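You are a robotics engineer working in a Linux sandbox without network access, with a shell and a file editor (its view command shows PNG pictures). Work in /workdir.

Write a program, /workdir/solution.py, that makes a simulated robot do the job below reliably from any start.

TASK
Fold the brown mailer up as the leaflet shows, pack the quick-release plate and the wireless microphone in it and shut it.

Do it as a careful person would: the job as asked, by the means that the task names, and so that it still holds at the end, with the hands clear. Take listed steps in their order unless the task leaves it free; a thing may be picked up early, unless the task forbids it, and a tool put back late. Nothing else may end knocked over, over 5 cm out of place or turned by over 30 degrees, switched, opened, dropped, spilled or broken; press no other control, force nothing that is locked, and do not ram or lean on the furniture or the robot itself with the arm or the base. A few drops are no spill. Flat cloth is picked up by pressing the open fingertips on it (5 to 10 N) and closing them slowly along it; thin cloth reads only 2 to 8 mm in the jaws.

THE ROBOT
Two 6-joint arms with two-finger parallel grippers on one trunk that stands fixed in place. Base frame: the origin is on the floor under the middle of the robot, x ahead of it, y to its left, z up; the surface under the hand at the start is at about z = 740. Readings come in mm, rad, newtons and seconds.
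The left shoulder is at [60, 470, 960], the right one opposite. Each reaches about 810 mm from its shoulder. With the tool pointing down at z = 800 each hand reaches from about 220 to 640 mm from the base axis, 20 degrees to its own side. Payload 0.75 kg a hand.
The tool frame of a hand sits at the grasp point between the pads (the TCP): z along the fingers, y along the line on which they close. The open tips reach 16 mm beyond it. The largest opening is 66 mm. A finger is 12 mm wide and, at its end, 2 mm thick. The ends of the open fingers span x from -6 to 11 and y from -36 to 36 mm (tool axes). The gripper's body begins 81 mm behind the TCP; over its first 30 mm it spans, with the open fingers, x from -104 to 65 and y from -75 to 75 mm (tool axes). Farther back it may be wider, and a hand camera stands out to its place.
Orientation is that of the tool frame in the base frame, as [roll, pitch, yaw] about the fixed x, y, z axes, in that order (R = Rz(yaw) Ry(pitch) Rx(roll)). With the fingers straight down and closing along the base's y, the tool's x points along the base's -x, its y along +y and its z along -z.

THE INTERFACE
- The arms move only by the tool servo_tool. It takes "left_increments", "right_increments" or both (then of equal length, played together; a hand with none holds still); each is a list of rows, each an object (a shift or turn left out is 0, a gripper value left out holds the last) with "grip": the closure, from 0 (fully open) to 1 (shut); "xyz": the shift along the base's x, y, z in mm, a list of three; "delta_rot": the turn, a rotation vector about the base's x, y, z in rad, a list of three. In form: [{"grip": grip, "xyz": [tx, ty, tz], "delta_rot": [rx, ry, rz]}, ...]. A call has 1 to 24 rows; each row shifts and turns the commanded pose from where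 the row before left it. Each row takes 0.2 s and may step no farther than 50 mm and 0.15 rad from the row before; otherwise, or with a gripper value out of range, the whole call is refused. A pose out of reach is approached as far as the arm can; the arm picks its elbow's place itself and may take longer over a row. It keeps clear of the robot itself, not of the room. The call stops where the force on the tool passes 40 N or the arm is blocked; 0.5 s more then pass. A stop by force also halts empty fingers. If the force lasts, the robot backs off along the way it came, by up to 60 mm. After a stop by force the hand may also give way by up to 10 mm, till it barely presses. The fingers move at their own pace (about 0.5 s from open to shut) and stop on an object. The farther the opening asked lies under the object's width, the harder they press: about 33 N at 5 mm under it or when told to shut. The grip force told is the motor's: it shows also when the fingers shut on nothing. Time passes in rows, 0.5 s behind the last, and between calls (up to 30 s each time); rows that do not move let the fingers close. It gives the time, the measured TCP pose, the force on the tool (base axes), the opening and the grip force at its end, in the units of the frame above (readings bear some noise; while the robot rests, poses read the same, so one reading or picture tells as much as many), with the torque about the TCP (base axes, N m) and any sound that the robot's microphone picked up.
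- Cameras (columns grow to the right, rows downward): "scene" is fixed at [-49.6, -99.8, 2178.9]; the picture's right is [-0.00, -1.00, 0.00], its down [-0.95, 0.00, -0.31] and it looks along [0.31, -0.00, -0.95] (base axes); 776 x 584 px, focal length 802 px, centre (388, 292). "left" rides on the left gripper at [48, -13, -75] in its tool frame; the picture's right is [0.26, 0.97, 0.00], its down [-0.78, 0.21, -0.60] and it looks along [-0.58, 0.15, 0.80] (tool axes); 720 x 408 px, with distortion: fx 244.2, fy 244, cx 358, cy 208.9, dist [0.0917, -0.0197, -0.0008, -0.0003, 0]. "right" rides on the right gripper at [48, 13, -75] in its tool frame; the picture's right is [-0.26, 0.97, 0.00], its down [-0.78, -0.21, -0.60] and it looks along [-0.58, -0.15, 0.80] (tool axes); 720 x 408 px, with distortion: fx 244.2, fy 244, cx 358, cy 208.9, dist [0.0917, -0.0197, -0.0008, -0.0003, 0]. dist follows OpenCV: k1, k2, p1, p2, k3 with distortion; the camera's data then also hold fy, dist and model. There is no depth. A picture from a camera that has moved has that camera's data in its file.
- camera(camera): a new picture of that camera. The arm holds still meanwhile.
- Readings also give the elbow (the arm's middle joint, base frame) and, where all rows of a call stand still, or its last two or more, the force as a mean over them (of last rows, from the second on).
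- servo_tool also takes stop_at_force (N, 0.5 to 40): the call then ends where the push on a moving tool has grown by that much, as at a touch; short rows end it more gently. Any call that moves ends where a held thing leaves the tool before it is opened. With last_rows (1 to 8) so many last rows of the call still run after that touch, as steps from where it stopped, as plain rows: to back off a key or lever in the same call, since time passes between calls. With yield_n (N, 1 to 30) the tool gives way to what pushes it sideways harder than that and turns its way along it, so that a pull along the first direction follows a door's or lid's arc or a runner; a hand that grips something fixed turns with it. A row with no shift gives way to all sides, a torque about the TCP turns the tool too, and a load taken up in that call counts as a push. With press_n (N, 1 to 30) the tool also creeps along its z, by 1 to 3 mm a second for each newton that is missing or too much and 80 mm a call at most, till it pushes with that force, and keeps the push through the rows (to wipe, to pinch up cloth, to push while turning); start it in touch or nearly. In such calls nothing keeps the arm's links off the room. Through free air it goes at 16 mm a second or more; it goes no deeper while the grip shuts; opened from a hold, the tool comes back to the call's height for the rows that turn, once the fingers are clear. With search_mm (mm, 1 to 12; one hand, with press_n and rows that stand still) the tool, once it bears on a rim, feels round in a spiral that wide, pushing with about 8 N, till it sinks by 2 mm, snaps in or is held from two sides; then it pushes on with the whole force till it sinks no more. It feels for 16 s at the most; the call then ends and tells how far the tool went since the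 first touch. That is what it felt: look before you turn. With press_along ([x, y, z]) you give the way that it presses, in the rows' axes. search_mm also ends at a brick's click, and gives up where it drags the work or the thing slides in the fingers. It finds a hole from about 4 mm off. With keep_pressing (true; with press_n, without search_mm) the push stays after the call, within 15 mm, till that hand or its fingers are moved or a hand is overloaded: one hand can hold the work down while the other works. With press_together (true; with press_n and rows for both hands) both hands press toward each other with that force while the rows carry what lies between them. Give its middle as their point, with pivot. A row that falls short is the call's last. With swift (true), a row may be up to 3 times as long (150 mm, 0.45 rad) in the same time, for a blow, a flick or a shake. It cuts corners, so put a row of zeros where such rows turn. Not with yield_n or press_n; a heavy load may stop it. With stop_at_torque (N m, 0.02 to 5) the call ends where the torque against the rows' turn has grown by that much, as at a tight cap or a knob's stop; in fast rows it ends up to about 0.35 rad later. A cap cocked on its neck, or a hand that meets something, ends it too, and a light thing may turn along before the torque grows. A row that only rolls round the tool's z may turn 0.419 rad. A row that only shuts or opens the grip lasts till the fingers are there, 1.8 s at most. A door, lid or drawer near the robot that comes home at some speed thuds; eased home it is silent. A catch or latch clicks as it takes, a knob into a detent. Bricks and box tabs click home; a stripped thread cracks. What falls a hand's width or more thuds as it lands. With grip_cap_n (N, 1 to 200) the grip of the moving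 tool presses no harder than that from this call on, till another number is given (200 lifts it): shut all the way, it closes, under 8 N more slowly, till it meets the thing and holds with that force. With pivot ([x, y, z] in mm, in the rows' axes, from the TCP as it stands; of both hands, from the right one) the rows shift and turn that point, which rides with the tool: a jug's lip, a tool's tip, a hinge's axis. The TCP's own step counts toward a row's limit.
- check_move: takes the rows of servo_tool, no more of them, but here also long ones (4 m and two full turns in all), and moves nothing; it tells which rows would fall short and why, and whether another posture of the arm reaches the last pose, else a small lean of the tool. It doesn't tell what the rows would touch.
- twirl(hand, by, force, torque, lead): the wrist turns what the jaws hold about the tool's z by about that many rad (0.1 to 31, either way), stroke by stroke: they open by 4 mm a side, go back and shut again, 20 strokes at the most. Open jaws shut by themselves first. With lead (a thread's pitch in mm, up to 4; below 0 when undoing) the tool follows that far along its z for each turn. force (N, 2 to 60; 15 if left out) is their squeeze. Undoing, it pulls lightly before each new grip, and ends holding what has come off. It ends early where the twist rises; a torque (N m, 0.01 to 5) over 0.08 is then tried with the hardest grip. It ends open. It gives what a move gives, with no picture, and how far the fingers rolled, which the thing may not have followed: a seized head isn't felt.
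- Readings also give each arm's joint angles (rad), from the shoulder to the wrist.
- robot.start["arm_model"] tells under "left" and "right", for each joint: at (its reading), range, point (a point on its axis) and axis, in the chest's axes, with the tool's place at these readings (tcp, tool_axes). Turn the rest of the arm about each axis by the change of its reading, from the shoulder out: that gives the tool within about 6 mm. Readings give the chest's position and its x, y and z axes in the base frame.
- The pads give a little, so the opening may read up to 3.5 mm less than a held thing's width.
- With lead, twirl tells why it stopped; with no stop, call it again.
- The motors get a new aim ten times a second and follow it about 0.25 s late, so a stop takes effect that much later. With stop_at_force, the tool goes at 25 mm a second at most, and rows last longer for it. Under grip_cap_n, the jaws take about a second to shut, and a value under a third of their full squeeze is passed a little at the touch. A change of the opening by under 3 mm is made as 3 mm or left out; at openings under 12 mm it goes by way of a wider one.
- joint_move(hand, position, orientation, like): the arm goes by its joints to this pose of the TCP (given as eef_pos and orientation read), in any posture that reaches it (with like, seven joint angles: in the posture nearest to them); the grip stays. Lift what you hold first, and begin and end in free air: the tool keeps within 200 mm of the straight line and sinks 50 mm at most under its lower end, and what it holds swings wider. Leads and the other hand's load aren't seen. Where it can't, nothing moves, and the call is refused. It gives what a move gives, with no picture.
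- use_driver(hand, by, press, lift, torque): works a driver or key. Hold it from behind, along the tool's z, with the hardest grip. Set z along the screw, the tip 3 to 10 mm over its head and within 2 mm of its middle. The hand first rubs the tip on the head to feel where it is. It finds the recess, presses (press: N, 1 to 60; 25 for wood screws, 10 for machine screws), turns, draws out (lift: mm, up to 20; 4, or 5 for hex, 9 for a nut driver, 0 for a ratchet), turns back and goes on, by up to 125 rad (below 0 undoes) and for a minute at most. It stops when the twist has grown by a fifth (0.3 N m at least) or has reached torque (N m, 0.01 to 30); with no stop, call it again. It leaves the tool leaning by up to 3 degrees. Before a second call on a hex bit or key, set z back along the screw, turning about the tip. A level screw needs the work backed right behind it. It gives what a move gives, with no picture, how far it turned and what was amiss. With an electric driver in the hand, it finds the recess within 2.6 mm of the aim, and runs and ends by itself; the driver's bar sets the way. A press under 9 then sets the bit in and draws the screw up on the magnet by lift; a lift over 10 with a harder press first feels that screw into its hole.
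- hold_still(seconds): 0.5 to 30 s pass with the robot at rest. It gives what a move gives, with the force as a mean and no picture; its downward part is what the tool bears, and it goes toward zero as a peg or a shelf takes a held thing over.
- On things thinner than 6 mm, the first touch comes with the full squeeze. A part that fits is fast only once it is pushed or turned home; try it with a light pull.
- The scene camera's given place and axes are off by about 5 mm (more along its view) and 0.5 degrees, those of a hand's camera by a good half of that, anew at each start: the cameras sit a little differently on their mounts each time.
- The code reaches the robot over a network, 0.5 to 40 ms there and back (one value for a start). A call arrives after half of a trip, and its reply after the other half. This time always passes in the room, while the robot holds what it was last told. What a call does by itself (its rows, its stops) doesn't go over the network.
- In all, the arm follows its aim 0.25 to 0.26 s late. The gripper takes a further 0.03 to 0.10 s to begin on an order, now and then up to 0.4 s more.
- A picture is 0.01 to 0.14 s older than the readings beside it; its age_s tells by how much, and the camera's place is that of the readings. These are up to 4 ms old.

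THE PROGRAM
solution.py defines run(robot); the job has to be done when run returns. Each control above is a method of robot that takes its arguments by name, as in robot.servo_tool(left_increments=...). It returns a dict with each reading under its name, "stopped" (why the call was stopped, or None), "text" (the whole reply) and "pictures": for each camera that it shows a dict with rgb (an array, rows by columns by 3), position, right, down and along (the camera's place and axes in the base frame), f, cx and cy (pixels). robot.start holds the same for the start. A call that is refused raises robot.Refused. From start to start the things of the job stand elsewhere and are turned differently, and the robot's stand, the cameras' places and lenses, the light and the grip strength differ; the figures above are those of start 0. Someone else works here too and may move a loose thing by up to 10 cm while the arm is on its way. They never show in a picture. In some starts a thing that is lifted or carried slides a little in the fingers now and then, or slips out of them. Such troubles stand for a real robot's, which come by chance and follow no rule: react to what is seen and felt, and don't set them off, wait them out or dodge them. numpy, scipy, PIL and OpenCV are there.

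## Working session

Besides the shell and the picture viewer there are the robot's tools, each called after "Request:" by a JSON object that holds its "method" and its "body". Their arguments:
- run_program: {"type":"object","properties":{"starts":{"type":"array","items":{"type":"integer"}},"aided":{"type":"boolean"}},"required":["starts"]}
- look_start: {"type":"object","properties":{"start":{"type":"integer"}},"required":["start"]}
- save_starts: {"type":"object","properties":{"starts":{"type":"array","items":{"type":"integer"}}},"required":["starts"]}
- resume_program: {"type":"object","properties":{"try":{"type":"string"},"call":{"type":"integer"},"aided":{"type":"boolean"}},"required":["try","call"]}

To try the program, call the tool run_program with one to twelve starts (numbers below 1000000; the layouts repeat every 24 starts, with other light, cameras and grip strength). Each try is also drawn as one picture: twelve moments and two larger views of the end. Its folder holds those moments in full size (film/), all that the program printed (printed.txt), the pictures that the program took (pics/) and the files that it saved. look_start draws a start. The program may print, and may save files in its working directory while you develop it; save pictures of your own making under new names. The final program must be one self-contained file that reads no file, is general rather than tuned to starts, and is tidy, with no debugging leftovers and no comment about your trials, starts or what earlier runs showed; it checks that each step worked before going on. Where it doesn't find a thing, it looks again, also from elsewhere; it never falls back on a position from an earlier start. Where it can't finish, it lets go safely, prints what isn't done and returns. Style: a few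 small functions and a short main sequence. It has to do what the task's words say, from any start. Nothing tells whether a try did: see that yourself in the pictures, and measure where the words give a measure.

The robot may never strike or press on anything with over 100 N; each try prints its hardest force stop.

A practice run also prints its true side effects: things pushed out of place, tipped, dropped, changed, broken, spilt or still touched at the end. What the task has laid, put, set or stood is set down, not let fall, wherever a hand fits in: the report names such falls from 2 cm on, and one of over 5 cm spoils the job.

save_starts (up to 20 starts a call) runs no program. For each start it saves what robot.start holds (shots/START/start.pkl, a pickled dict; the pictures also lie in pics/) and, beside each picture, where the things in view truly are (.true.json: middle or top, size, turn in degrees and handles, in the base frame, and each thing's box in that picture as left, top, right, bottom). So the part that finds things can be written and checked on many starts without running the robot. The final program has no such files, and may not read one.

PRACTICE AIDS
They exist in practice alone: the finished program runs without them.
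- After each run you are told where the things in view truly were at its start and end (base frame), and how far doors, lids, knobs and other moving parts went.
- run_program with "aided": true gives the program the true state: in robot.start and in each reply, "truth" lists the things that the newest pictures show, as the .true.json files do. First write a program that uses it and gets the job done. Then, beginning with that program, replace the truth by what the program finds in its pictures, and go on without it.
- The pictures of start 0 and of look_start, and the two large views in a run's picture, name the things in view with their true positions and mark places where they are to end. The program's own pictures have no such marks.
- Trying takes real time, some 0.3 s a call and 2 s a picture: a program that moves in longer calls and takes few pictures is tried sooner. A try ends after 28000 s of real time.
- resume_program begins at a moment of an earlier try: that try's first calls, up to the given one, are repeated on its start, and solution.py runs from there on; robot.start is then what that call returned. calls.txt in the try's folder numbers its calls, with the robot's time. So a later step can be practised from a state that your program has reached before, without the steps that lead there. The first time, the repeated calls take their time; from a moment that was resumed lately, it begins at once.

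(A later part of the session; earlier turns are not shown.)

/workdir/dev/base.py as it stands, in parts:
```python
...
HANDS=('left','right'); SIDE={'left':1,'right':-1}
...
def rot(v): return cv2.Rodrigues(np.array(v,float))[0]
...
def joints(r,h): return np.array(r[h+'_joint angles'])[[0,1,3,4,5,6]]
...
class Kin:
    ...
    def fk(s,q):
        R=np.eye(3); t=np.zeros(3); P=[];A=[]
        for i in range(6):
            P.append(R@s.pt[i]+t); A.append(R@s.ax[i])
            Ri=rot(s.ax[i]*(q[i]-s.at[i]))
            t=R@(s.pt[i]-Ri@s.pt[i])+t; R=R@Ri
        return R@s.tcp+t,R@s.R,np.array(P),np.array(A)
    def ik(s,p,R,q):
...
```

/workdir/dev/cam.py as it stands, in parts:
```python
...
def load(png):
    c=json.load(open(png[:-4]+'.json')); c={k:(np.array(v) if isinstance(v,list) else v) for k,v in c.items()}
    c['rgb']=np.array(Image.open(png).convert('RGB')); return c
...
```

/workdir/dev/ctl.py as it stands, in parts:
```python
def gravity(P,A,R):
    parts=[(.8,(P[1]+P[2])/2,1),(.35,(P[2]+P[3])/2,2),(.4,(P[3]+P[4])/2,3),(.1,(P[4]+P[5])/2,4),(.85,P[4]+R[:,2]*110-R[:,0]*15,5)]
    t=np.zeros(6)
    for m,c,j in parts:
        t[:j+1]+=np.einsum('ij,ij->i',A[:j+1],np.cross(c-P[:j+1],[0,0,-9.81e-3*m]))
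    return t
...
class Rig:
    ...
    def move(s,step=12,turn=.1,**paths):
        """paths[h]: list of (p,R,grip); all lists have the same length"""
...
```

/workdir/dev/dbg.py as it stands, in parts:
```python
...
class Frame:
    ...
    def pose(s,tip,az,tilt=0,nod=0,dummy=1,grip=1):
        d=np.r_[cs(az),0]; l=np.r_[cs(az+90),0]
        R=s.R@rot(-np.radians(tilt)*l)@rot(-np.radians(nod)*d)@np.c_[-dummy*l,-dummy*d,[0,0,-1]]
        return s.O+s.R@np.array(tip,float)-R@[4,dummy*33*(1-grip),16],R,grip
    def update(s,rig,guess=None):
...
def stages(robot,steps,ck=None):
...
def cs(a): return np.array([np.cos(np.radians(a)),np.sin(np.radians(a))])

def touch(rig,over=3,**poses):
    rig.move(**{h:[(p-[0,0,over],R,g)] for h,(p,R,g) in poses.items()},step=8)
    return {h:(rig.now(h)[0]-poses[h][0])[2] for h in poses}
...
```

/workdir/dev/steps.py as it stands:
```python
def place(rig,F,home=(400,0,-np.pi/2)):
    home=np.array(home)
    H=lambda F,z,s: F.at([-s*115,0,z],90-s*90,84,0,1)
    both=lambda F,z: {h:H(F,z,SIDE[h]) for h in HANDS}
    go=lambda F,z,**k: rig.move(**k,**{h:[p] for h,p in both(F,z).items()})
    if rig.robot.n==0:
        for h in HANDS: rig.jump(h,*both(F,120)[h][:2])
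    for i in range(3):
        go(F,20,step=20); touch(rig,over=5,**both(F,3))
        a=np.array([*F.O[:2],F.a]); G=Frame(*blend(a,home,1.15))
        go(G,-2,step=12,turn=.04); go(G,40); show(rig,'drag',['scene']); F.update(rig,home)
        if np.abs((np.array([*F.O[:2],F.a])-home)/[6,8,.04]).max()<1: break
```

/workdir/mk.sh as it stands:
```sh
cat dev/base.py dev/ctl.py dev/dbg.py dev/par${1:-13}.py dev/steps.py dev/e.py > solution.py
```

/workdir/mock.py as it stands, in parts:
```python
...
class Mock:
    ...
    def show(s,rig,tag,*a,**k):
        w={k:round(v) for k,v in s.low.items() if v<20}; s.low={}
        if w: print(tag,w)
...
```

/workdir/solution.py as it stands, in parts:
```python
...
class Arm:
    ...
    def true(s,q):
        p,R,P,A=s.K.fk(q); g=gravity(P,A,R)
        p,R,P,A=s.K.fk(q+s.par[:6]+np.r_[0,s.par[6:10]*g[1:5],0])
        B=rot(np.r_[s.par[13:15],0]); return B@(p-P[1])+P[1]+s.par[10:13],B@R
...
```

View /workdir/v/leaf.png

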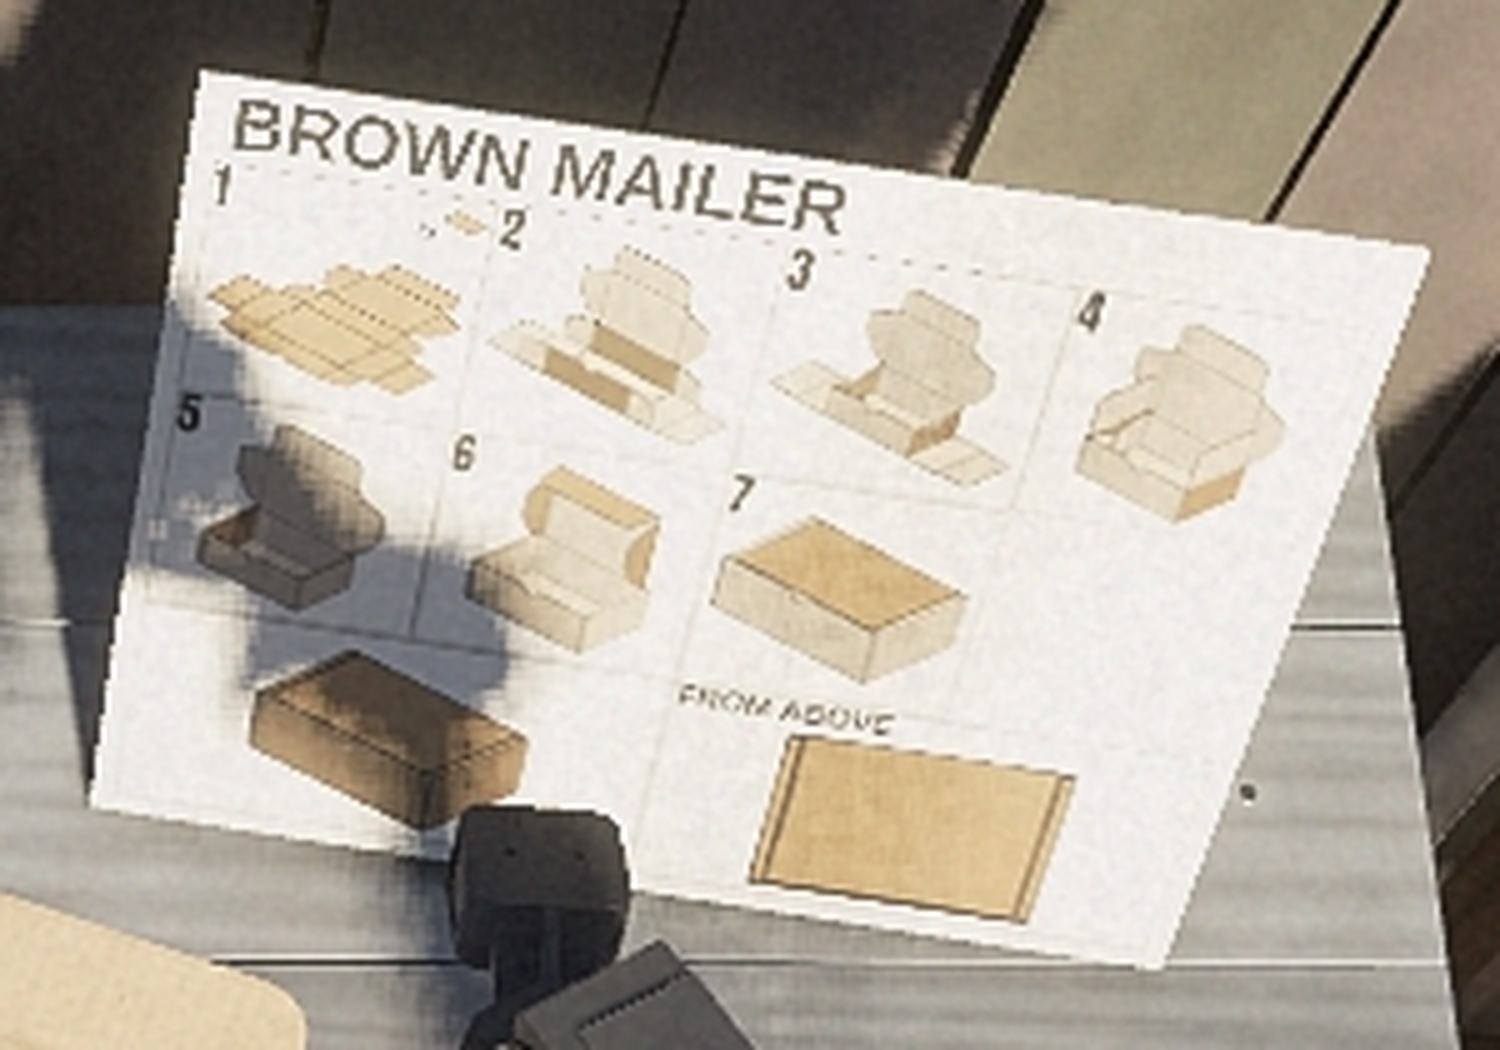

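```bash
cd /workdir && python3 -c "
import json
d=json.load(open('shots/13/pics/000_scene.true.json'))
print(json.dumps(d)[:6000])
" ; ls shots/13/pics; cat runs/014_start13/printed.txt; cat runs/014_start13/solution.py | tail -30
```

```text
{"time_s": 0.0, "things": [{"name": "brown mailer", "centre": [287.0, -17.0, 741.0], "size": [196.0, 123.0, 3.0], "yaw": -85.0, "tilt": 0, "foot_top_z": [740.0, 743.0], "box": [264, 285, 393, 372]}, {"name": "quick-release plate", "centre": [507.0, 217.0, 748.0], "size": [50.0, 90.0, 17.0], "yaw": 1.0, "tilt": 0, "foot_top_z": [740.0, 756.0], "box": [182, 152, 243, 192]}, {"name": "brown mailer inside", "top": [291.0, -17.0, 743.0], "size": [152.0, 96.0], "yaw": -85.0}, {"name": "wireless microphone", "centre": [451.0, -298.0, 749.0], "size": [46.0, 50.0, 18.0], "yaw": 132.0, "tilt": 0, "foot_top_z": [740.0, 758.0]}, {"name": "brown mailer left back ear", "centre": [367.0, 113.0, 741.0], "handles": [[361.0, 135.0, 741.0]], "moves": "turns", "axis": [1.0, 0.09, 0.0], "pivot": [372.0, 86.0, 741.0], "now": 0.0, "shut_open": [90.0, 0.0], "box": [239, 249, 278, 284]}, {"name": "brown mailer left lid wing", "centre": [461.0, 110.0, 741.0], "handles": [[472.0, 133.0, 741.0]], "moves": "turns", "axis": [1.0, 0.09, 0.0], "pivot": [461.0, 86.0, 741.0], "now": 0.0, "shut_open": [90.0, 0.0], "box": [253, 180, 289, 246]}, {"name": "brown mailer left wall top", "centre": [272.0, 147.0, 741.0], "moves": "turns", "axis": [1.0, 0.09, 0.0], "pivot": [272.0, 144.0, 741.0], "now": 0.0, "shut_open": [90.0, 0.0], "box": [221, 284, 233, 357]}, {"name": "brown mailer left inner wall", "centre": [269.0, 181.0, 741.0], "handles": [[267.0, 204.0, 741.0]], "moves": "turns", "axis": [1.0, 0.09, 0.0], "pivot": [272.0, 150.0, 741.0], "now": 0.0, "shut_open": [90.0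, 0.0], "box": [183, 283, 229, 356]}, {"name": "brown mailer left outer wall", "centre": [275.0, 112.0, 741.0], "moves": "turns", "axis": [1.0, 0.09, 0.0], "pivot": [278.0, 81.0, 741.0], "now": 0.0, "shut_open": [90.0, 0.0], "box": [225, 282, 272, 362]}, {"name": "brown mailer back wall", "centre": [380.0, -9.0, 741.0], "moves": "turns", "axis": [0.09, -1.0, 0.0], "pivot": [348.0, -12.0, 741.0], "now": -0.0, "shut_open": [90.0, 0.0], "box": [274, 247, 395, 295]}, {"name": "brown mailer lid", "centre": [470.0, 0.0, 741.0], "moves": "turns", "axis": [0.09, -1.0, 0.0], "pivot": [411.0, -6.0, 741.0], "now": -0.0, "shut_open": [90.0, 0.0], "box": [282, 176, 396, 256]}, {"name": "brown mailer left front ear", "centre": [184.0, 97.0, 741.0], "handles": [[186.0, 119.0, 741.0]], "moves": "turns", "axis": [1.0, 0.09, 0.0], "pivot": [185.0, 69.0, 741.0], "now": -0.0, "shut_open": [90.0, 0.0], "box": [228, 361, 266, 388]}, {"name": "brown mailer tuck flap", "centre": [558.0, 7.0, 741.0], "handles": [[578.0, 9.0, 741.0]], "moves": "turns", "axis": [0.09, -1.0, 0.0], "pivot": [530.0, 5.0, 741.0], "now": -0.0, "shut_open": [90.0, 0.0], "box": [293, 144, 394, 185]}, {"name": "brown mailer right inner wall", "centre": [305.0, -215.0, 741.0], "handles": [[307.0, -239.0, 741.0]], "moves": "turns", "axis": [-1.0, -0.09, 0.0], "pivot": [302.0, -184.0, 741.0], "now": 0.0, "shut_open": [90.0, 0.0], "box": [430, 301, 473, 375]}, {"name": "brown mailer right wall top", "centre": [302.0, -181.0, 741.0], "moves": "turns", "axis": [-1.0, -0.09, 0.0], "pivot": [301.0, -178.0, 741.0], "now": 0.0, "shut_open": [90.0, 0.0], "box": [426, 300, 436, 374]}, {"name": "brown mailer right outer wall", "centre": [298.0, -147.0, 741.0], "moves": "turns", "axis": [-1.0, -0.09, 0.0], "pivot": [296.0, -115.0, 741.0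], "now": 0.0, "shut_open": [90.0, 0.0], "box": [387, 295, 432, 376]}]}
000_left.json
000_left.png
000_left.true.json
000_right.json
000_right.png
000_right.true.json
000_scene.json
000_scene.png
000_scene.true.json
down [287.0, -17.0, 741.0] -85.0 0 |  | l[0,1,4]F[1,2,24] r[0,1,2]F[2,-2,18]
{'left': np.float64(1.2999086949422463), 'right': np.float64(-1.3141716586462735)}
in [287.0, -17.0, 741.0] -85.0 0 |  | l[0,5,0]F[-6,11,4] r[1,-7,0]F[-7,-18,14]
30 [287.0, -16.0, 741.0] -85.0 0 | lt11 li12 rt12 ri12 | l[-2,7,-5]F[5,1,-4] r[1,-6,-3]F[7,-3,-3]
60 [287.0, -16.0, 742.0] -85.0 0 | lt5 li56 rt7 ri52 | l[-1,1,3]F[3,0,5] r[1,-3,4]F[4,-4,6]
90 [289.0, -18.0, 742.0] -85.0 0 | lt6 li81 ro10 rt12 ri67 | l[1,-1,4]F[0,-1,10] r[0,-2,-2]F[1,0,4]
off [281.0, 44.0, 745.0] -85.0 2 | lbe1 rfe1 lo6 lt6 li60 ro1 ri31 lw1 | l[-1,-1,-1]F[8,-6,-7] r[-2,0,-2]F[7,4,-7]
wait [280.0, 45.0, 745.0] -85.0 2 | lbe1 rfe1 lo6 lt6 li60 ro1 ri31 lw1 | l[-2,0,-1]F[5,-6,-6] r[-3,-1,-2]F[5,3,-6]
wait [280.0, 45.0, 746.0] -85.0 2 | lbe1 rfe1 lo6 lt6 li60 ro1 ri31 lw1 | l[-2,0,-1]F[4,-3,-6] r[-3,-1,-1]F[4,1,-6]
low [288.0, 18.0, 742.0] -83.0 0 | lbe1 rfe1 rbe1 li39 ri31 lw1 | l[-2,1,1]F[-4,4,6] r[-2,-1,0]F[-6,-4,6]
120 [297.0, -8.0, 741.0] -80.0 0 | lbe1 rfe1 rbe1 lo9 lt12 li115 ro5 rt12 ri97 | l[1,2,-1]F[-6,10,5] r[1,-2,0]F[-7,-8,4]
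back [297.0, -12.0, 742.0] -81.0 0 | lfe1 lbe1 rfe1 rbe1 lo1 lt1 li58 ro1 rt1 ri48 lw1 | l[1,-1,1]F[2,-4,4] r[0,-1,-1]F[3,3,3]
150 [299.0, -10.0, 741.0] -80.0 0 | lfe1 lbe1 rfe1 rbe1 lo1 lt8 li147 rt10 ri140 | l[0,0,-1]F[-6,10,4] r[1,-2,-1]F[-7,-10,5]
back [299.0, -8.0, 742.0] -81.0 0 | lfe1 lbe1 rfe1 rbe1 lt1 li75 ro1 rt1 ri71 lw1 | l[2,0,1]F[3,-3,4] r[0,-1,0]F[3,2,4]
175 [300.0, -12.0, 741.0] -80.0 0 | lfe1 lbe1 rfe1 rbe1 lt24 li154 rt26 ri154 | l[0,1,1]F[-4,10,6] r[0,-1,1]F[-8,-10,7]
back [299.0, -12.0, 741.0] -80.0 0 | lfe1 lbe1 rfe1 rbe1 lt9 li84 rt10 ri82 lw1 | l[1,-1,1]F[3,-4,4] r[1,0,0]F[3,2,4]
wait [299.0, -12.0, 741.0] -80.0 0 | lfe1 lbe1 rfe1 rbe1 lt9 li84 rt10 ri82 lw1 | l[-1,1,-1]F[0,-2,4] r[-1,0,-1]F[0,0,2]
wait [299.0, -12.0, 741.0] -80.0 0 | lfe1 lbe1 rfe1 rbe1 lt9 li84 rt10 ri82 lw1 | l[-1,1,-1]F[0,0,3] r[-2,-1,-2]F[-1,0,4]
end [299.0, -12.0, 741.0] -80.0 0 | lfe1 lbe1 rfe1 rbe1 lt9 li84 rt10 ri82 lw1 | l[-1,1,-1]F[0,0,3] r[-2,-1,-2]F[-1,0,4]
    for h in HANDS: rig.arm[h].par=np.array(PAR[h]); rig.goal[h]=rig.now(h)
    return rig,Frame(*BLANK)
def cs(a): return np.array([np.cos(np.radians(a)),np.sin(np.radians(a))])
# cam left [ 0.5 -3.8 -4.5]
# cam right [-2.7 -2.1 -1.3]
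PAR= {'left': [-0.01914, 0.01077, -0.01947, 0.04748, -0.02551, -0.00228, -0.00046, 0.00429, 0.0068, -0.00254, -7.75781, -2.22537, 1.56112, 0.00163, -0.00408], 'right': [-0.00754, 0.02426, -0.0198, 0.01816, -0.02937, -0.02693, -0.00082, 0.0023, 0.01168, 0.00057, -8.99932, -0.00905, -0.2293, 0.00658, -0.00675]}
BLANK= [286.7187, -17.0704, -1.4804]
def run(robot):
    rig,F=setup(robot); dz={h:0 for h in HANDS}
    def both(u,z,el=88,g=1,v=0): return dict(left=F.at([-u,v,z+dz['left']],0,el,-90,g,1),right=F.at([u,v,z+dz['right']],180,el,90,g,-1))
    def go(pts,**k):
        P=[both(*p) for p in pts]; rig.move(left=[p['left'] for p in P],right=[p['right'] for p in P],**k)
    for h in HANDS: rig.jump(h,*both(240,120)[h][:2])
    go([(237,30)],step=20)
    go([(237,-3)]); show(rig,'down',['scene'])
    for h in HANDS: dz[h]=(rig.now(h)[0]-rig.goal[h][0])[2]-3
    print(dz)
    go([(237,-1),(224,-.5)],step=4); show(rig,'in')
    def arc(th,r,el=88,g=1,h=168): return (*(np.array([h,1.5])+r*cs(th)),el,g)
    go([arc(t,55,88-t*.4) for t in (5,12,20,30)],step=8); show(rig,30)
    go([arc(t,55,88-t*.4) for t in (40,50,60)],step=8); show(rig,60)
    go([arc(t,55,88-t*.4) for t in (70,80,90)],step=8); show(rig,90,['scene'])
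    go([(175,75,50),(245,75,50)]); show(rig,'off')
    for i in range(2): rig.r=robot.hold_still(seconds=5); show(rig,'wait')
    go([(240,8,50,1)]); show(rig,'low',['scene'])
    for top in (120,150,175):
        go([arc(t,45,50+max(0,t-90)*.3,1) for t in np.linspace(8,top,10)]); show(rig,top)
        go([arc(t,45,50+max(0,t-90)*.3,1) for t in np.linspace(top,20,10)]); show(rig,'back')
    for i in range(2): rig.r=robot.hold_still(seconds=8); show(rig,'wait')
    show(rig,'end',['scene','right'])
```

```bash
cd /workdir && cat > dev/e.py <<'E'
def pair(F,u,v,z,tilt=2,grip=1,dz=None,dummy=1,nod=0):
    return {h:F.pose([-s*u,v,z+(dz[h] if dz else 0)],90-90*s,tilt,s*nod,s*dummy,grip) for h,s in SIDE.items()}
def go(rig,P,**k): rig.move(**{h:[p[h] for p in P] for h in P[0]},**k)
def pry(rig,F,hinge,edge,v,top):
    go(rig,[pair(F,edge+12,v,25)],step=20)
    dz=touch(rig,**pair(F,edge+10,v,0))
    r=edge-hinge-8
    arc=lambda t,r: pair(F,hinge+r*cs(t)[0],v,1.5+r*cs(t)[1],2+.4*t,dz=dz)
    go(rig,[pair(F,edge+10,v,-1,dz=dz),pair(F,edge-4,v,-.5,dz=dz)],step=4); show(rig,('in',dz))
    go(rig,[arc(t,r) for t in np.linspace(6,top,8)],step=8); show(rig,'up',['scene'])
    go(rig,[arc(top*.6,r+10),arc(top*.3,r+30),pair(F,edge+35,v,50)]); show(rig,'off')
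def ears(rig,F):
    pry(rig,F,95,151.5,-88,55); F.update(rig)
    pry(rig,F,95,151.5,88,55); F.update(rig)
def front(rig,F):
    H=lambda z,u=-10,v=15: F.pose([u,v,z],0,3,0,1)
    W=lambda u,v,z,tilt=60,az=180,g=0: F.pose([u,v,z],az,tilt,0,-1,g)
    rig.move(left=[H(60,-100),H(20)],right=[W(190,-100,70,30),W(175,-102,15)],step=20,turn=.14); touch(rig,left=H(3),over=12)
    dz=touch(rig,right=W(172,-102,2))['right']; show(rig,('touch',dz))
    rig.move(right=[W(172,-102,dz+3),W(100,-102,dz+3)],step=8); show(rig,'in',['right'])
    rig.move(right=[W(82,-102,dz+4)],step=5); show(rig,'in2',['right'])
    def arc(th,r=42,u=80): return W(u,-61.5-r*cs(th)[0]-6*cs(th)[1],dz+3+r*cs(th)[1],az=180-min(th,90)/3)
    for ths in((8,16,24,32),(45,60),(75,90),(105,120),(135,150),(165,)):
        rig.move(right=[arc(t) for t in ths],step=8); show(rig,ths[-1],['scene'] if ths[-1] in(32,165) else [])
    rig.move(right=[arc(t,50) for t in (150,120,90,60,45)]); show(rig,'back',['scene','right'])
def run(robot): stages(robot,[ears,front],'022_start13/place.pkl')
E
sh mk.sh && python3 mock.py
```

```text
no update
no update
## ears call 17 t 21.000000000000004
('touch', np.float64(-6.953849653880866)) {'lowr': 12}
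in {'lowr': 2}
in2 {'lowr': 1}
32 {'lowr': 2}
120 {'hands': 16}
150 {'hands': -2}
165 {'hands': -5, 'lowr': 18}
back {'hands': -9, 'lowr': 12}
## front call 29 t 41.199999999999996
time 41 calls 23
```

```bash
cd /workdir && sed -i 's/H=lambda z,u=-10,v=15: F.pose(\[u,v,z\],0,3,0,1)/H=lambda z,u=-25,v=15: F.pose([u,v,z],0,8,0,1)/' dev/e.py && sh mk.sh && python3 mock.py
```

```text
no update
no update
## ears call 17 t 21.000000000000004
('touch', np.float64(-6.953849653880866)) {'lowr': 12}
in {'lowr': 2}
in2 {'lowr': 1}
32 {'lowr': 2}
150 {'hands': 11}
165 {'hands': 8, 'lowr': 18}
back {'hands': 8, 'lowr': 12}
## front call 29 t 41.199999999999996
time 41 calls 23
```

Request:
{"method": "resume_program", "body": {"try": "022_start13", "call": 7, "aided": true}}

```text
start 13: the program ran to its end; ended at 40 s after 16 calls; force stops 1, the hardest at 40 N; side effects: return box is still touched; picture: runs/027_start13/film.png
truly, at the start (base frame, mm): brown mailer middle [287.0, -17.0, 741.0], turned -85.0 degrees; quick-release plate middle [507.0, 217.0, 748.0], turned 1.0 degrees; brown mailer inside top [291.0, -17.0, 743.0], turned -85.0 degrees; wireless microphone middle [451.0, -298.0, 749.0], turned 132.0 degrees; brown mailer left back ear middle [367.0, 113.0, 741.0], turned to 0.0 degrees (shut 90.0, open 0.0); brown mailer left lid wing middle [461.0, 110.0, 741.0], turned to 0.0 degrees (shut 90.0, open 0.0); brown mailer left wall top middle [272.0, 147.0, 741.0], turned to 0.0 degrees (shut 90.0, open 0.0); brown mailer left inner wall middle [269.0, 181.0, 741.0], turned to 0.0 degrees (shut 90.0, open 0.0); brown mailer left outer wall middle [275.0, 112.0, 741.0], turned to 0.0 degrees (shut 90.0, open 0.0); brown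 mailer back wall middle [380.0, -9.0, 741.0], turned to -0.0 degrees (shut 90.0, open 0.0); brown mailer lid middle [470.0, 0.0, 741.0], turned to -0.0 degrees (shut 90.0, open 0.0); brown mailer left front ear middle [184.0, 97.0, 741.0], turned to -0.0 degrees (shut 90.0, open 0.0); brown mailer tuck flap middle [558.0, 7.0, 741.0], turned to -0.0 degrees (shut 90.0, open 0.0); brown mailer right inner wall middle [305.0, -215.0, 741.0], turned to 0.0 degrees (shut 90.0, open 0.0); brown mailer right wall top middle [302.0, -181.0, 741.0], turned to 0.0 degrees (shut 90.0, open 0.0); brown mailer right outer wall middle [298.0, -147.0, 741.0], turned to 0.0 degrees (shut 90.0, open 0.0)
truly, at the end (base frame, mm): brown mailer middle [408.0, 2.0, 741.0], turned -89.0 degrees; quick-release plate middle [569.0, 234.0, 748.0], turned 5.0 degrees; brown mailer inside top [412.0, 2.0, 743.0], turned -89.0 degrees; wireless microphone middle [451.0, -298.0, 749.0], turned 132.0 degrees; brown mailer right front ear middle [317.0, -119.0, 753.0], turned to 24.6 degrees (shut 90.0, open 0.0); brown mailer back wall middle [501.0, 2.0, 742.0], turned to 0.0 degrees (shut 90.0, open 0.0); brown mailer left outer wall middle [406.0, 132.0, 742.0], turned to 0.1 degrees (shut 90.0, open 0.0); brown mailer right wall top middle [409.0, -163.0, 742.0], turned to 0.4 degrees (shut 90.0, open 0.0); brown mailer right outer wall middle [409.0, -128.0, 741.0], turned to 0.0 degrees (shut 90.0, open 0.0); brown mailer right inner wall middle [409.0, -198.0, 742.0], turned to -0.0 degrees (shut 90.0, open 0.0); brown mailer front wall middle [315.0, 1.0, 742.0], turned to 0.0 degrees (shut 90.0, open 0.0); brown mailer left back ear middle [498.0, 123.0, 752.0], turned to 23.4 degrees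 (shut 90.0, open 0.0); brown mailer left wall top middle [406.0, 166.0, 742.0], turned to 0.4 degrees (shut 90.0, open 0.0); brown mailer left front ear middle [315.0, 120.0, 754.0], turned to 27.1 degrees (shut 90.0, open 0.0); brown mailer right back ear middle [500.0, -118.0, 753.0], turned to 24.4 degrees (shut 90.0, open 0.0); brown mailer lid middle [592.0, 3.0, 742.0], turned to -0.0 degrees (shut 90.0, open 0.0)
truly, parts that move: brown mailer left back ear turns from 90 (shut) to 0 (open) degrees: 0 at the start, 0 to 54.9 on the way, 23.4 at the end; brown mailer left lid wing turns from 90 (shut) to 0 (open) degrees: 0 at the start, 0 to 0.1 on the way, 0.1 at the end; brown mailer left wall top turns from 90 (shut) to 0 (open) degrees: 0 at the start, 0 to 0.4 on the way, 0.4 at the end; brown mailer left inner wall turns from 90 (shut) to 0 (open) degrees: 0 at the start, 0 to 0 on the way, -0 at the end; brown mailer left outer wall turns from 90 (shut) to 0 (open) degrees: 0 at the start, 0 to 0.2 on the way, 0.1 at the end; brown mailer back wall turns from 90 (shut) to 0 (open) degrees: -0 at the start, -0 to -0 on the way, 0 at the end; brown mailer lid turns from 90 (shut) to 0 (open) degrees: -0 at the start, -0 to 0.2 on the way, -0 at the end; brown mailer left front ear turns from 90 (shut) to 0 (open) degrees: -0 at the start, -0 to 60.4 on the way, 27.1 at the end
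('in', {'left': np.float64(0.5895362092252299), 'right': np.float64(-1.3302491315074576)}) [402.0, -1.0, 742.0] -89.0 0 |  | l[1,4,1]F[-6,14,9] r[1,-6,1]F[-7,-16,13]
up [404.0, 1.0, 742.0] -89.0 0 | lfe60 rfe56 | l[1,1,4]F[7,-5,-2] r[2,-2,3]F[8,4,-1]
off [402.0, 0.0, 742.0] -89.0 0 | lfe27 rfe25 | l[1,1,0]F[-1,2,-7] r[0,-1,0]F[-2,-2,-7]
('in', {'left': np.float64(0.16091089047165497), 'right': np.float64(-1.1612779788626995)}) [402.0, 0.0, 742.0] -90.0 0 |  | l[2,5,0]F[-16,14,7] r[4,-6,0]F[-16,-15,6]
up [404.0, 0.0, 742.0] -90.0 0 | lbe55 rbe56 | l[4,5,6]F[13,-5,2] r[4,-5,4]F[13,5,0]
off [403.0, 8.0, 742.0] -90.0 0 | lfe27 lbe23 rbe24 | l[1,0,2]F[-2,1,-6] r[1,2,0]F[-3,-2,-6]
## ears call 19 t 32.1
('touch', np.float64(-1.584785746038051)) [407.0, 2.0, 741.0] -89.0 0 | lfe27 lbe23 rfe25 rbe24 | l[4,-5,11]F[-5,8,13] r[-1,-2,1]F[-10,-13,18]
STOP stopped in row 4 (right hand): the force on the tool passed its limit at 40 N (the readings are from after the stop); the commanded pose is now the measured one []
```

```bash
cd /workdir && python3 - <<'E'
s=open('dev/e.py').read()
a=s.index('def front')
open('dev/steps.py','a').write(s[:a])
open('dev/e.py','w').write('''def front(rig,F):
    H=lambda z,u=-25,v=15: F.pose([u,v,z],0,8,0,1)
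    W=lambda u,v,z,tilt=60,az=180,g=0: F.pose([u,v,z],az,tilt,0,-1,g)
    rig.move(left=[H(60,-100),H(20)],right=[W(190,-102,70,30),W(165,-102,15)],step=20,turn=.14); touch(rig,left=H(3),over=12)
    dz=touch(rig,right=W(165,-102,1))['right']+1; show(rig,('touch',dz))
    rig.move(right=[W(165,-102,dz+14),W(140,-102,dz+10),W(100,-102,dz+2.5)],step=8); show(rig,'in',['right'])
    rig.move(right=[W(84,-102,dz+3.5)],step=5); show(rig,'in2',['right'])
    def arc(th,r=42,u=80): return W(u,-61.5-r*cs(th)[0]-6*cs(th)[1],dz+4+r*cs(th)[1],az=180-min(th,90)/3)
    for ths in((8,16,24,32),(45,60),(75,90),(105,120),(135,150),(165,)):
        rig.move(right=[arc(t) for t in ths],step=8); show(rig,ths[-1],['scene'] if ths[-1] in(32,165) else [])
    rig.move(right=[arc(t,50) for t in (150,120,90,60,45)]); show(rig,'back',['scene','right'])
def run(robot): stages(robot,[front],'027_start13/ears.pkl')
''')
E
sh mk.sh
```

```text
(no output)
```

Request:
{"method": "resume_program", "body": {"try": "027_start13", "call": 19, "aided": true}}

```text
start 13: the program ran to its end; ended at 54 s after 18 calls; force stops 0; side effects: return box is still touched; picture: runs/028_start13/film.png
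truly, at the start (base frame, mm): brown mailer middle [287.0, -17.0, 741.0], turned -85.0 degrees; quick-release plate middle [507.0, 217.0, 748.0], turned 1.0 degrees; brown mailer inside top [291.0, -17.0, 743.0], turned -85.0 degrees; wireless microphone middle [451.0, -298.0, 749.0], turned 132.0 degrees; brown mailer left back ear middle [367.0, 113.0, 741.0], turned to 0.0 degrees (shut 90.0, open 0.0); brown mailer left lid wing middle [461.0, 110.0, 741.0], turned to 0.0 degrees (shut 90.0, open 0.0); brown mailer left wall top middle [272.0, 147.0, 741.0], turned to 0.0 degrees (shut 90.0, open 0.0); brown mailer left inner wall middle [269.0, 181.0, 741.0], turned to 0.0 degrees (shut 90.0, open 0.0); brown mailer left outer wall middle [275.0, 112.0, 741.0], turned to 0.0 degrees (shut 90.0, open 0.0); brown mailer back wall middle [380.0, -9.0, 741.0], turned to -0.0 degrees (shut 90.0, open 0.0); brown mailer lid middle [470.0, 0.0, 741.0], turned to -0.0 degrees (shut 90.0, open 0.0); brown mailer left front ear middle [184.0, 97.0, 741.0], turned to -0.0 degrees (shut 90.0, open 0.0); brown mailer tuck flap middle [558.0, 7.0, 741.0], turned to -0.0 degrees (shut 90.0, open 0.0); brown mailer right inner wall middle [305.0, -215.0, 741.0], turned to 0.0 degrees (shut 90.0, open 0.0); brown mailer right wall top middle [302.0, -181.0, 741.0], turned to 0.0 degrees (shut 90.0, open 0.0); brown mailer right outer wall middle [298.0, -147.0, 741.0], turned to 0.0 degrees (shut 90.0, open 0.0)
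truly, at the end (base frame, mm): brown mailer middle [432.0, 14.0, 741.0], turned -81.0 degrees; quick-release plate middle [567.0, 238.0, 748.0], turned 7.0 degrees; brown mailer inside top [436.0, 14.0, 743.0], turned -81.0 degrees; wireless microphone middle [451.0, -298.0, 749.0], turned 132.0 degrees; brown mailer right front ear middle [366.0, -118.0, 762.0], turned to 24.6 degrees (shut 90.0, open 0.0); brown mailer front wall middle [343.0, 0.0, 752.0], turned to 19.8 degrees (shut 90.0, open 0.0); brown mailer back wall middle [524.0, 28.0, 742.0], turned to 0.0 degrees (shut 90.0, open 0.0); brown mailer left outer wall middle [412.0, 142.0, 742.0], turned to 0.8 degrees (shut 90.0, open 0.0); brown mailer left front ear middle [329.0, 118.0, 763.0], turned to 26.9 degrees (shut 90.0, open 0.0); brown mailer left back ear middle [504.0, 146.0, 752.0], turned to 23.2 degrees (shut 90.0, open 0.0); brown mailer left wall top middle [407.0, 176.0, 742.0], turned to 0.3 degrees (shut 90.0, open 0.0); brown mailer right outer wall middle [452.0, -115.0, 742.0], turned to 0.1 degrees (shut 90.0, open 0.0); brown mailer right back ear middle [541.0, -91.0, 753.0], turned to 24.4 degrees (shut 90.0, open 0.0); brown mailer left inner wall middle [402.0, 210.0, 743.0], turned to -0.0 degrees (shut 90.0, open 0.0); brown mailer right wall top middle [458.0, -149.0, 742.0], turned to 0.4 degrees (shut 90.0, open 0.0); brown mailer lid middle [615.0, 42.0, 742.0], turned to -0.0 degrees (shut 90.0, open 0.0)
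truly, parts that move: brown mailer left back ear turns from 90 (shut) to 0 (open) degrees: 0 at the start, 0 to 54.9 on the way, 23.2 at the end; brown mailer left lid wing turns from 90 (shut) to 0 (open) degrees: 0 at the start, 0 to 0.1 on the way, 0.1 at the end; brown mailer left wall top turns from 90 (shut) to 0 (open) degrees: 0 at the start, 0 to 0.4 on the way, 0.3 at the end; brown mailer left inner wall turns from 90 (shut) to 0 (open) degrees: 0 at the start, 0 to 0 on the way, -0 at the end; brown mailer left outer wall turns from 90 (shut) to 0 (open) degrees: 0 at the start, 0 to 0.8 on the way, 0.8 at the end; brown mailer back wall turns from 90 (shut) to 0 (open) degrees: -0 at the start, -0 to 3.7 on the way, 0 at the end; brown mailer lid turns from 90 (shut) to 0 (open) degrees: -0 at the start, -0 to 0.2 on the way, -0 at the end; brown mailer left front ear turns from 90 (shut) to 0 (open) degrees: -0 at the start, -0 to 60.4 on the way, 26.9 at the end
('touch', np.float64(0.6510720711305567)) [407.0, 4.0, 741.0] -89.0 0 | lfe27 lbe23 rfe25 rbe24 | l[4,-4,11]F[-10,12,14] r[0,-2,3]F[-9,-11,18]
in [407.0, 3.0, 741.0] -89.0 0 | lfe27 lbe23 rfe27 rbe24 | l[4,-4,11]F[-8,10,14] r[-1,-3,-2]F[-5,-7,6]
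in2 [408.0, 4.0, 741.0] -90.0 0 | F6 lfe27 lbe23 rfe31 rbe24 | l[5,-4,11]F[-6,10,13] r[2,-8,-3]F[-8,-17,11]
32 [408.0, 4.0, 743.0] -91.0 2 | F14 B2 lfe27 lbe23 rfe34 rbe24 | l[5,-5,13]F[-8,11,18] r[-1,-8,-15]F[8,2,-19]
60 [410.0, 4.0, 745.0] -91.0 3 | F24 B3 lfe27 lbe23 rfe32 rbe24 lo1 | l[7,-4,14]F[-4,8,17] r[-7,-7,-19]F[4,0,-18]
90 [418.0, 6.0, 745.0] -89.0 4 | F36 B4 lfe27 lbe23 rfe28 rbe24 lo1 | l[14,-1,15]F[1,5,13] r[-9,-7,-18]F[-8,-10,-14]
120 [430.0, 12.0, 744.0] -83.0 2 | F46 B2 lfe27 lbe23 rfe27 rbe24 | l[16,1,14]F[3,6,12] r[-6,-6,-13]F[-13,-14,3]
150 [439.0, 19.0, 741.0] -78.0 0 | F41 lfe27 lbe23 rfe25 rbe24 | l[15,0,12]F[3,3,9] r[-5,-4,-9]F[-12,-9,5]
165 [440.0, 19.0, 741.0] -78.0 0 | F32 lfe27 lbe23 rfe25 rbe24 | l[15,0,12]F[4,5,11] r[-5,-3,-8]F[-11,-9,6]
back [432.0, 14.0, 741.0] -81.0 0 | F20 lfe27 lbe23 rfe25 rbe24 lo1 | l[8,-4,12]F[1,1,11] r[-1,-2,-1]F[-5,-4,5]
## front call 37 t 54.3
```

```bash
cd /workdir && head -c 900 runs/028_start13/calls.txt; ls runs/028_start13 runs/028_start13/pics runs/005_start13 runs/006_start13; cat t4.py | head -30
```

```text
1 1.7 s joint_move
2 3.5 s joint_move
3 5.1 s servo_tool
4 6.3 s servo_tool
5 9.3 s servo_tool
6 10.7 s servo_tool
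7 10.7 s camera
8 14.6 s servo_tool
9 16.0 s servo_tool
10 17.6 s servo_tool
11 19.8 s servo_tool
12 19.8 s camera
13 22.1 s servo_tool
14 24.7 s servo_tool
15 26.1 s servo_tool
16 27.6 s servo_tool
17 29.9 s servo_tool
18 29.9 s camera
19 32.1 s servo_tool
20 35.9 s servo_tool
21 37.2 s servo_tool
22 38.4 s servo_tool
23 41.6 s servo_tool
24 41.6 s camera
25 43.0 s servo_tool
26 43.0 s camera
27 44.4 s servo_tool
28 44.4 s camera
29 46.0 s servo_tool
30 47.4 s servo_tool
31 48.8 s servo_tool
32 50.1 s servo_tool
33 51.1 s servo_tool
34 51.1 s camera
35 54.3 s servo_tool
36 54.4 s camera
37 54.4 s camera
runs/005_start13:
calls.txt
film
film.png
log.pkl
pics
printed.txt
solution.py

runs/006_start13:
calls.txt
film
film.png
pics
printed.txt
solution.py

runs/028_start13:
calls.txt
film
film.png
front.pkl
pics
printed.txt
solution.py

runs/028_start13/pics:
034_right.json
034_right.png
036_right.json
036_right.png
038_scene.json
038_scene.png
045_scene.json
045_scene.png
047_scene.json
047_scene.png
048_right.json
048_right.png
import sys; sys.path.insert(0,'dev')
from base import *
exec(open('t2.py').read().split('def cols')[0].split('np.set')[1].split('\n',1)[1])
np.set_printoptions(suppress=True,linewidth=200)
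D=pickle.load(open('runs/005_start13/log.pkl','rb'))
S={}
for h in HANDS:
    K=Kin(D['start']['arm_model'][h]); cmd=None; S[h]=[]
    for tag,f,a,r in D['log']:
        path=[]
        if f=='joint_move':
            if a['hand']!=h: continue
            cmd=(np.array(a['position']),Rot.from_euler('xyz',a['orientation']).as_matrix())
        elif f=='servo_tool':
            for row in a[h+'_increments']:
                cmd=(cmd[0]+row['xyz'],rot(row.get('delta_rot',[0,0,0]))@cmd[1]); path.append(K.ik(*cmd,joints(r,h))[0])
        if cmd is None: continue
        qc,_=K.ik(*cmd,joints(r,h)); q,_=K.ik(*pose(r,h),joints(r,h))
        S[h].append(dict(tag=tag,qc=qc,q=q,path=path,g=grav(K,q),F=r[h+'_ft_force'],e=pose(r,h)[0]-cmd[0]))
pickle.dump(S,open('S.pkl','wb'))
for s in S['right'][76:76+56]: print(s['tag'],((s['qc']-S['right'][76]['qc'])*1000).round().astype(int),((s['q']-s['qc'])*1000).round().astype(int),s['e'].round(1))
```

View /workdir/runs/028_start13/film.png

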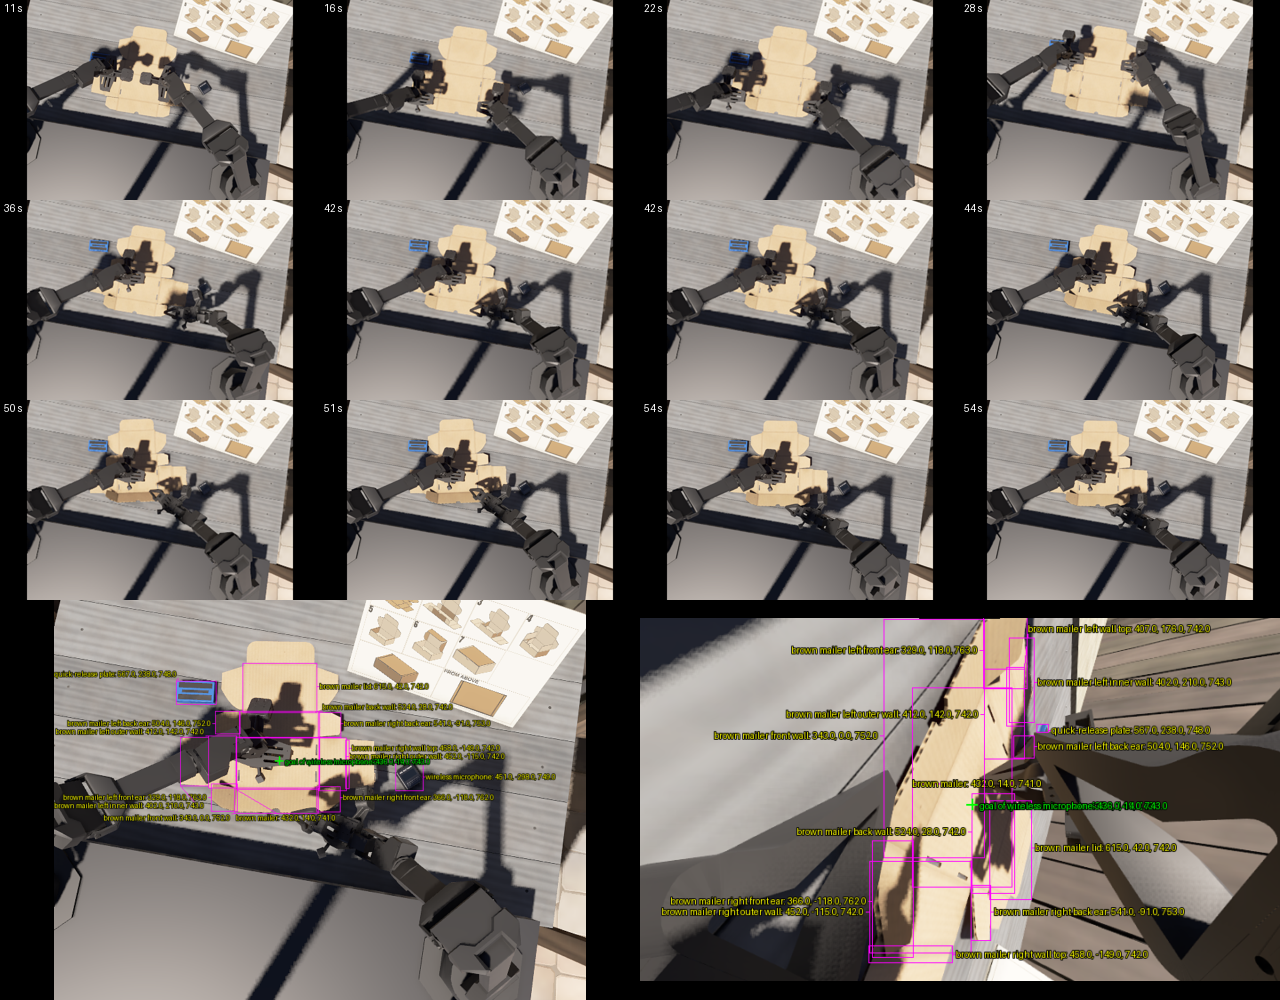

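```bash
cd /workdir && cat > t6.py <<'E'
import sys; sys.path.insert(0,'dev')
from base import *
exec(open('dev/ctl.py').read().split('class Arm')[0])
np.set_printoptions(suppress=True,linewidth=200,precision=2)
D=pickle.load(open('runs/005_start13/log.pkl','rb'))
for h in HANDS:
    K=Kin(D['start']['arm_model'][h]); cmd=None; X=[]
    for tag,f,a,r in D['log']:
        if f=='joint_move':
            if a['hand']!=h: continue
            cmd=(np.array(a['position']),Rot.from_euler('xyz',a['orientation']).as_matrix())
        elif f=='servo_tool':
            for row in a[h+'_increments']: cmd=(cmd[0]+row['xyz'],rot(row.get('delta_rot',[0,0,0]))@cmd[1])
        if cmd is None or h+'_ft_force' not in r: continue
        qc,_=K.ik(*cmd,joints(r,h)); q,_=K.ik(*pose(r,h),joints(r,h)); p,R,P,A=K.fk(q)
        tau=np.cross(A,p-P)@np.array(r[h+'_ft_force'])/1000+A@np.array(r[h+'_wrist_torque'])
        X.append(np.c_[(q-qc)*1000,tau,gravity(P,A,R)])
    X=np.array(X)
    for j in range(6):
        A=np.c_[X[:,j,0],X[:,j,2],np.ones(len(X))]; c=np.linalg.lstsq(A,X[:,j,1],rcond=None)[0]
        print(h,j,'k Nm/rad',round(c[0]*1000),'g',c[1:],'res',(A@c-X[:,j,1]).std().round(3),'std',X[:,j].std(0),'gmean',X[:,j,2].mean().round(1))
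E
python3 t6.py
```

```text
left 0 k Nm/rad 3 g [0.   0.01] res 0.691 std [15.45  0.69  0.  ] gmean 0.0
left 1 k Nm/rad 45 g [ 0.13 -1.18] res 1.049 std [16.81  1.29  0.52] gmean 6.3
left 2 k Nm/rad 135 g [ 0.56 -2.72] res 1.864 std [12.14  2.5   0.15] gmean 3.2
left 3 k Nm/rad 0 g [0.24 0.03] res 0.313 std [142.     0.32   0.17] gmean -0.1
left 4 k Nm/rad -2 g [ 0.3  -0.08] res 1.155 std [22.27  1.16  0.23] gmean 0.1
left 5 k Nm/rad 0 g [-0.06  0.01] res 0.045 std [135.04   0.05   0.04] gmean 0.0
right 0 k Nm/rad 0 g [ 0.   -0.04] res 0.716 std [22.67  0.72  0.  ] gmean 0.0
right 1 k Nm/rad 41 g [ 0.   -0.29] res 1.1 std [17.49  1.32  0.53] gmean 6.4
right 2 k Nm/rad 97 g [  4.35 -14.52] res 2.099 std [14.54  2.66  0.17] gmean 3.1
right 3 k Nm/rad 0 g [0.27 0.01] res 0.353 std [107.14   0.36   0.18] gmean -0.1
right 4 k Nm/rad -3 g [ 0.07 -0.09] res 1.224 std [20.86  1.23  0.23] gmean 0.1
right 5 k Nm/rad 0 g [ 0.07 -0.01] res 0.039 std [130.19   0.04   0.04] gmean 0.0
```

```bash
cd /workdir && python3 - <<'E'
s=open('t6.py').read()
s=s.replace("X=np.array(X)","X=np.array(X); ok=(np.abs(X[:,[0,3,4,5],0]).max(1)<9); print(len(X),ok.sum(),np.where(~ok)[0]); X=X[ok]; print(X[10:22,:,0].round(1),X[10:22,:,1])")
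open('t6.py','w').write(s)
E
python3 t6.py
```

```text
228 162 [ 53  55  58  60  63  69  71  73  74  76  77  79  80  83  86  87  88  89  91 101 103 106 107 108 113 118 121 126 127 128 129 130 132 133 134 135 136 137 138 139 140 141 142 143 144 145 146 147 148
 149 150 151 159 160 163 164 166 186 191 200 205 207 212 213 217 221]
[[-1.1 32.4 -6.3 -0.6  8.4 -2.6]
 [-1.6 32.9 -1.6 -0.1  3.1 -3.5]
 [-2.5 31.7 -5.5 -0.3  6.1 -4.1]
 [ 4.  19.3 11.8 -0.6  1.1  2.5]
 [ 3.6  7.5 14.1  0.4 -3.5  1.6]
 [ 3.8 -1.2 16.  -1.1 -2.3  1.9]
 [ 4.1 -2.7 14.1 -1.2  0.9  2.3]
 [ 4.8  9.  -2.  -1.4  5.5  3. ]
 [ 3.3 17.7 -4.9  0.8  7.   1.1]
 [ 2.3 26.7 -2.  -2.5  5.5  2.1]
 [ 2.4 30.6 -2.9 -1.9  5.4  0.8]
 [-6.3 21.2 11.4 -1.6  0.5 -8. ]] [[-0.49 -0.17 -3.67 -0.21 -1.97 -0.01]
 [-0.53 -0.13 -3.51 -0.29 -1.87 -0.02]
 [-0.28 -0.25 -3.98 -0.1  -2.18 -0.  ]
 [ 0.29  1.31  1.88  0.22  0.63  0.04]
 [ 0.54  1.24  3.57  0.32  1.42  0.06]
 [ 0.05  0.92  3.89  0.09  1.77  0.07]
 [ 0.24  0.9   3.79  0.15  1.73  0.05]
 [-0.02 -1.3  -1.55  0.11 -0.32  0.08]
 [ 0.15 -1.09 -2.76  0.15 -1.    0.06]
 [ 0.17 -0.5  -3.63  0.15 -1.8   0.07]
 [ 0.25  0.07 -3.07  0.14 -1.67  0.01]
 [-0.08  1.52  2.34 -0.06  0.84 -0.03]]
left 0 k Nm/rad 76 g [ 0. -0.] res 0.605 std [3.4  0.66 0.  ] gmean 0.0
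left 1 k Nm/rad 56 g [ 0.1  -1.29] res 1.03 std [14.47  1.31  0.54] gmean 6.3
left 2 k Nm/rad 294 g [-0.42 -0.15] res 0.855 std [8.15 2.54 0.13] gmean 3.2
left 3 k Nm/rad -13 g [0.32 0.03] res 0.33 std [3.16 0.34 0.18] gmean -0.1
left 4 k Nm/rad -61 g [ 0.96 -0.11] res 1.177 std [5.25 1.21 0.17] gmean 0.1
left 5 k Nm/rad 3 g [-0.2   0.01] res 0.046 std [4.09 0.05 0.04] gmean 0.0
228 140 [ 48  49  51  52  53  56  58  60  61  63  67  71  76  77  78  79  80  81  82  83  84  85  86  87  88  89  90  92  94  95  96  97  98 101 102 103 104 110 111 113 114 115 116 119 121 122 123 124 125
 127 128 129 130 131 132 133 134 135 136 137 138 139 140 141 142 143 144 145 146 147 148 149 150 151 187 188 200 202 210 211 213 215 216 219 220 223 224 226]
[[-3.1 31.5 -0.6 -1.1 -0.  -2.2]
 [-3.9 33.6 -2.6 -0.7 -0.1 -3.3]
 [-4.2 30.3 -0.3  0.  -2.  -3.8]
 [ 4.4 18.9 15.5 -0.1 -6.4  4.8]
 [ 3.7  7.2 15.1 -2.2 -5.   6.7]
 [ 5.   0.6 13.7 -1.7 -4.   6.6]
 [ 4.1  1.3 15.2 -0.2 -4.7  4.8]
 [-0.2  4.1 10.3 -1.7 -4.2  1.5]
 [-1.8  3.8 12.9 -1.6 -6.4 -0.3]
 [-1.4  3.6 15.2 -1.4 -8.5  0. ]
 [-0.6  2.5 16.4 -1.2 -8.6  0.8]
 [ 6.  12.3  2.5 -1.5 -1.7  7.5]] [[ 0.02 -0.18 -3.59 -0.03 -1.94 -0.02]
 [-0.39  0.1  -3.47 -0.2  -1.93 -0.02]
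 [ 0.07 -0.23 -3.51 -0.06 -1.85 -0.05]
 [ 0.4   2.09  2.99  0.17  0.78  0.02]
 [ 0.28  1.76  3.75  0.15  1.37  0.03]
 [ 0.32  0.74  3.68  0.2   1.73  0.03]
 [ 0.42  1.06  4.24  0.2   2.03  0.01]
 [-0.14  0.81  3.76 -0.14  1.81 -0.06]
 [-0.35  1.14  3.94 -0.2   1.84 -0.03]
 [-0.41  1.28  4.07 -0.21  1.81 -0.01]
 [ 0.12  1.18  4.4   0.02  2.07 -0.03]
 [ 0.23 -1.22 -2.61  0.12 -1.    0.02]]
right 0 k Nm/rad 74 g [ 0.   -0.02] res 0.732 std [3.31 0.77 0.  ] gmean 0.0
right 1 k Nm/rad 38 g [-0.06  0.08] res 1.098 std [14.1   1.22  0.59] gmean 6.3
right 2 k Nm/rad 330 g [ 1.99 -8.2 ] res 1.017 std [7.99 2.88 0.12] gmean 3.2
right 3 k Nm/rad -11 g [ 0.18 -0.03] res 0.39 std [2.7  0.39 0.2 ] gmean -0.1
right 4 k Nm/rad -93 g [ 1.12 -0.21] res 1.355 std [4.43 1.42 0.15] gmean 0.0
right 5 k Nm/rad 1 g [ 0.11 -0.01] res 0.039 std [4.27 0.04 0.04] gmean 0.0
```

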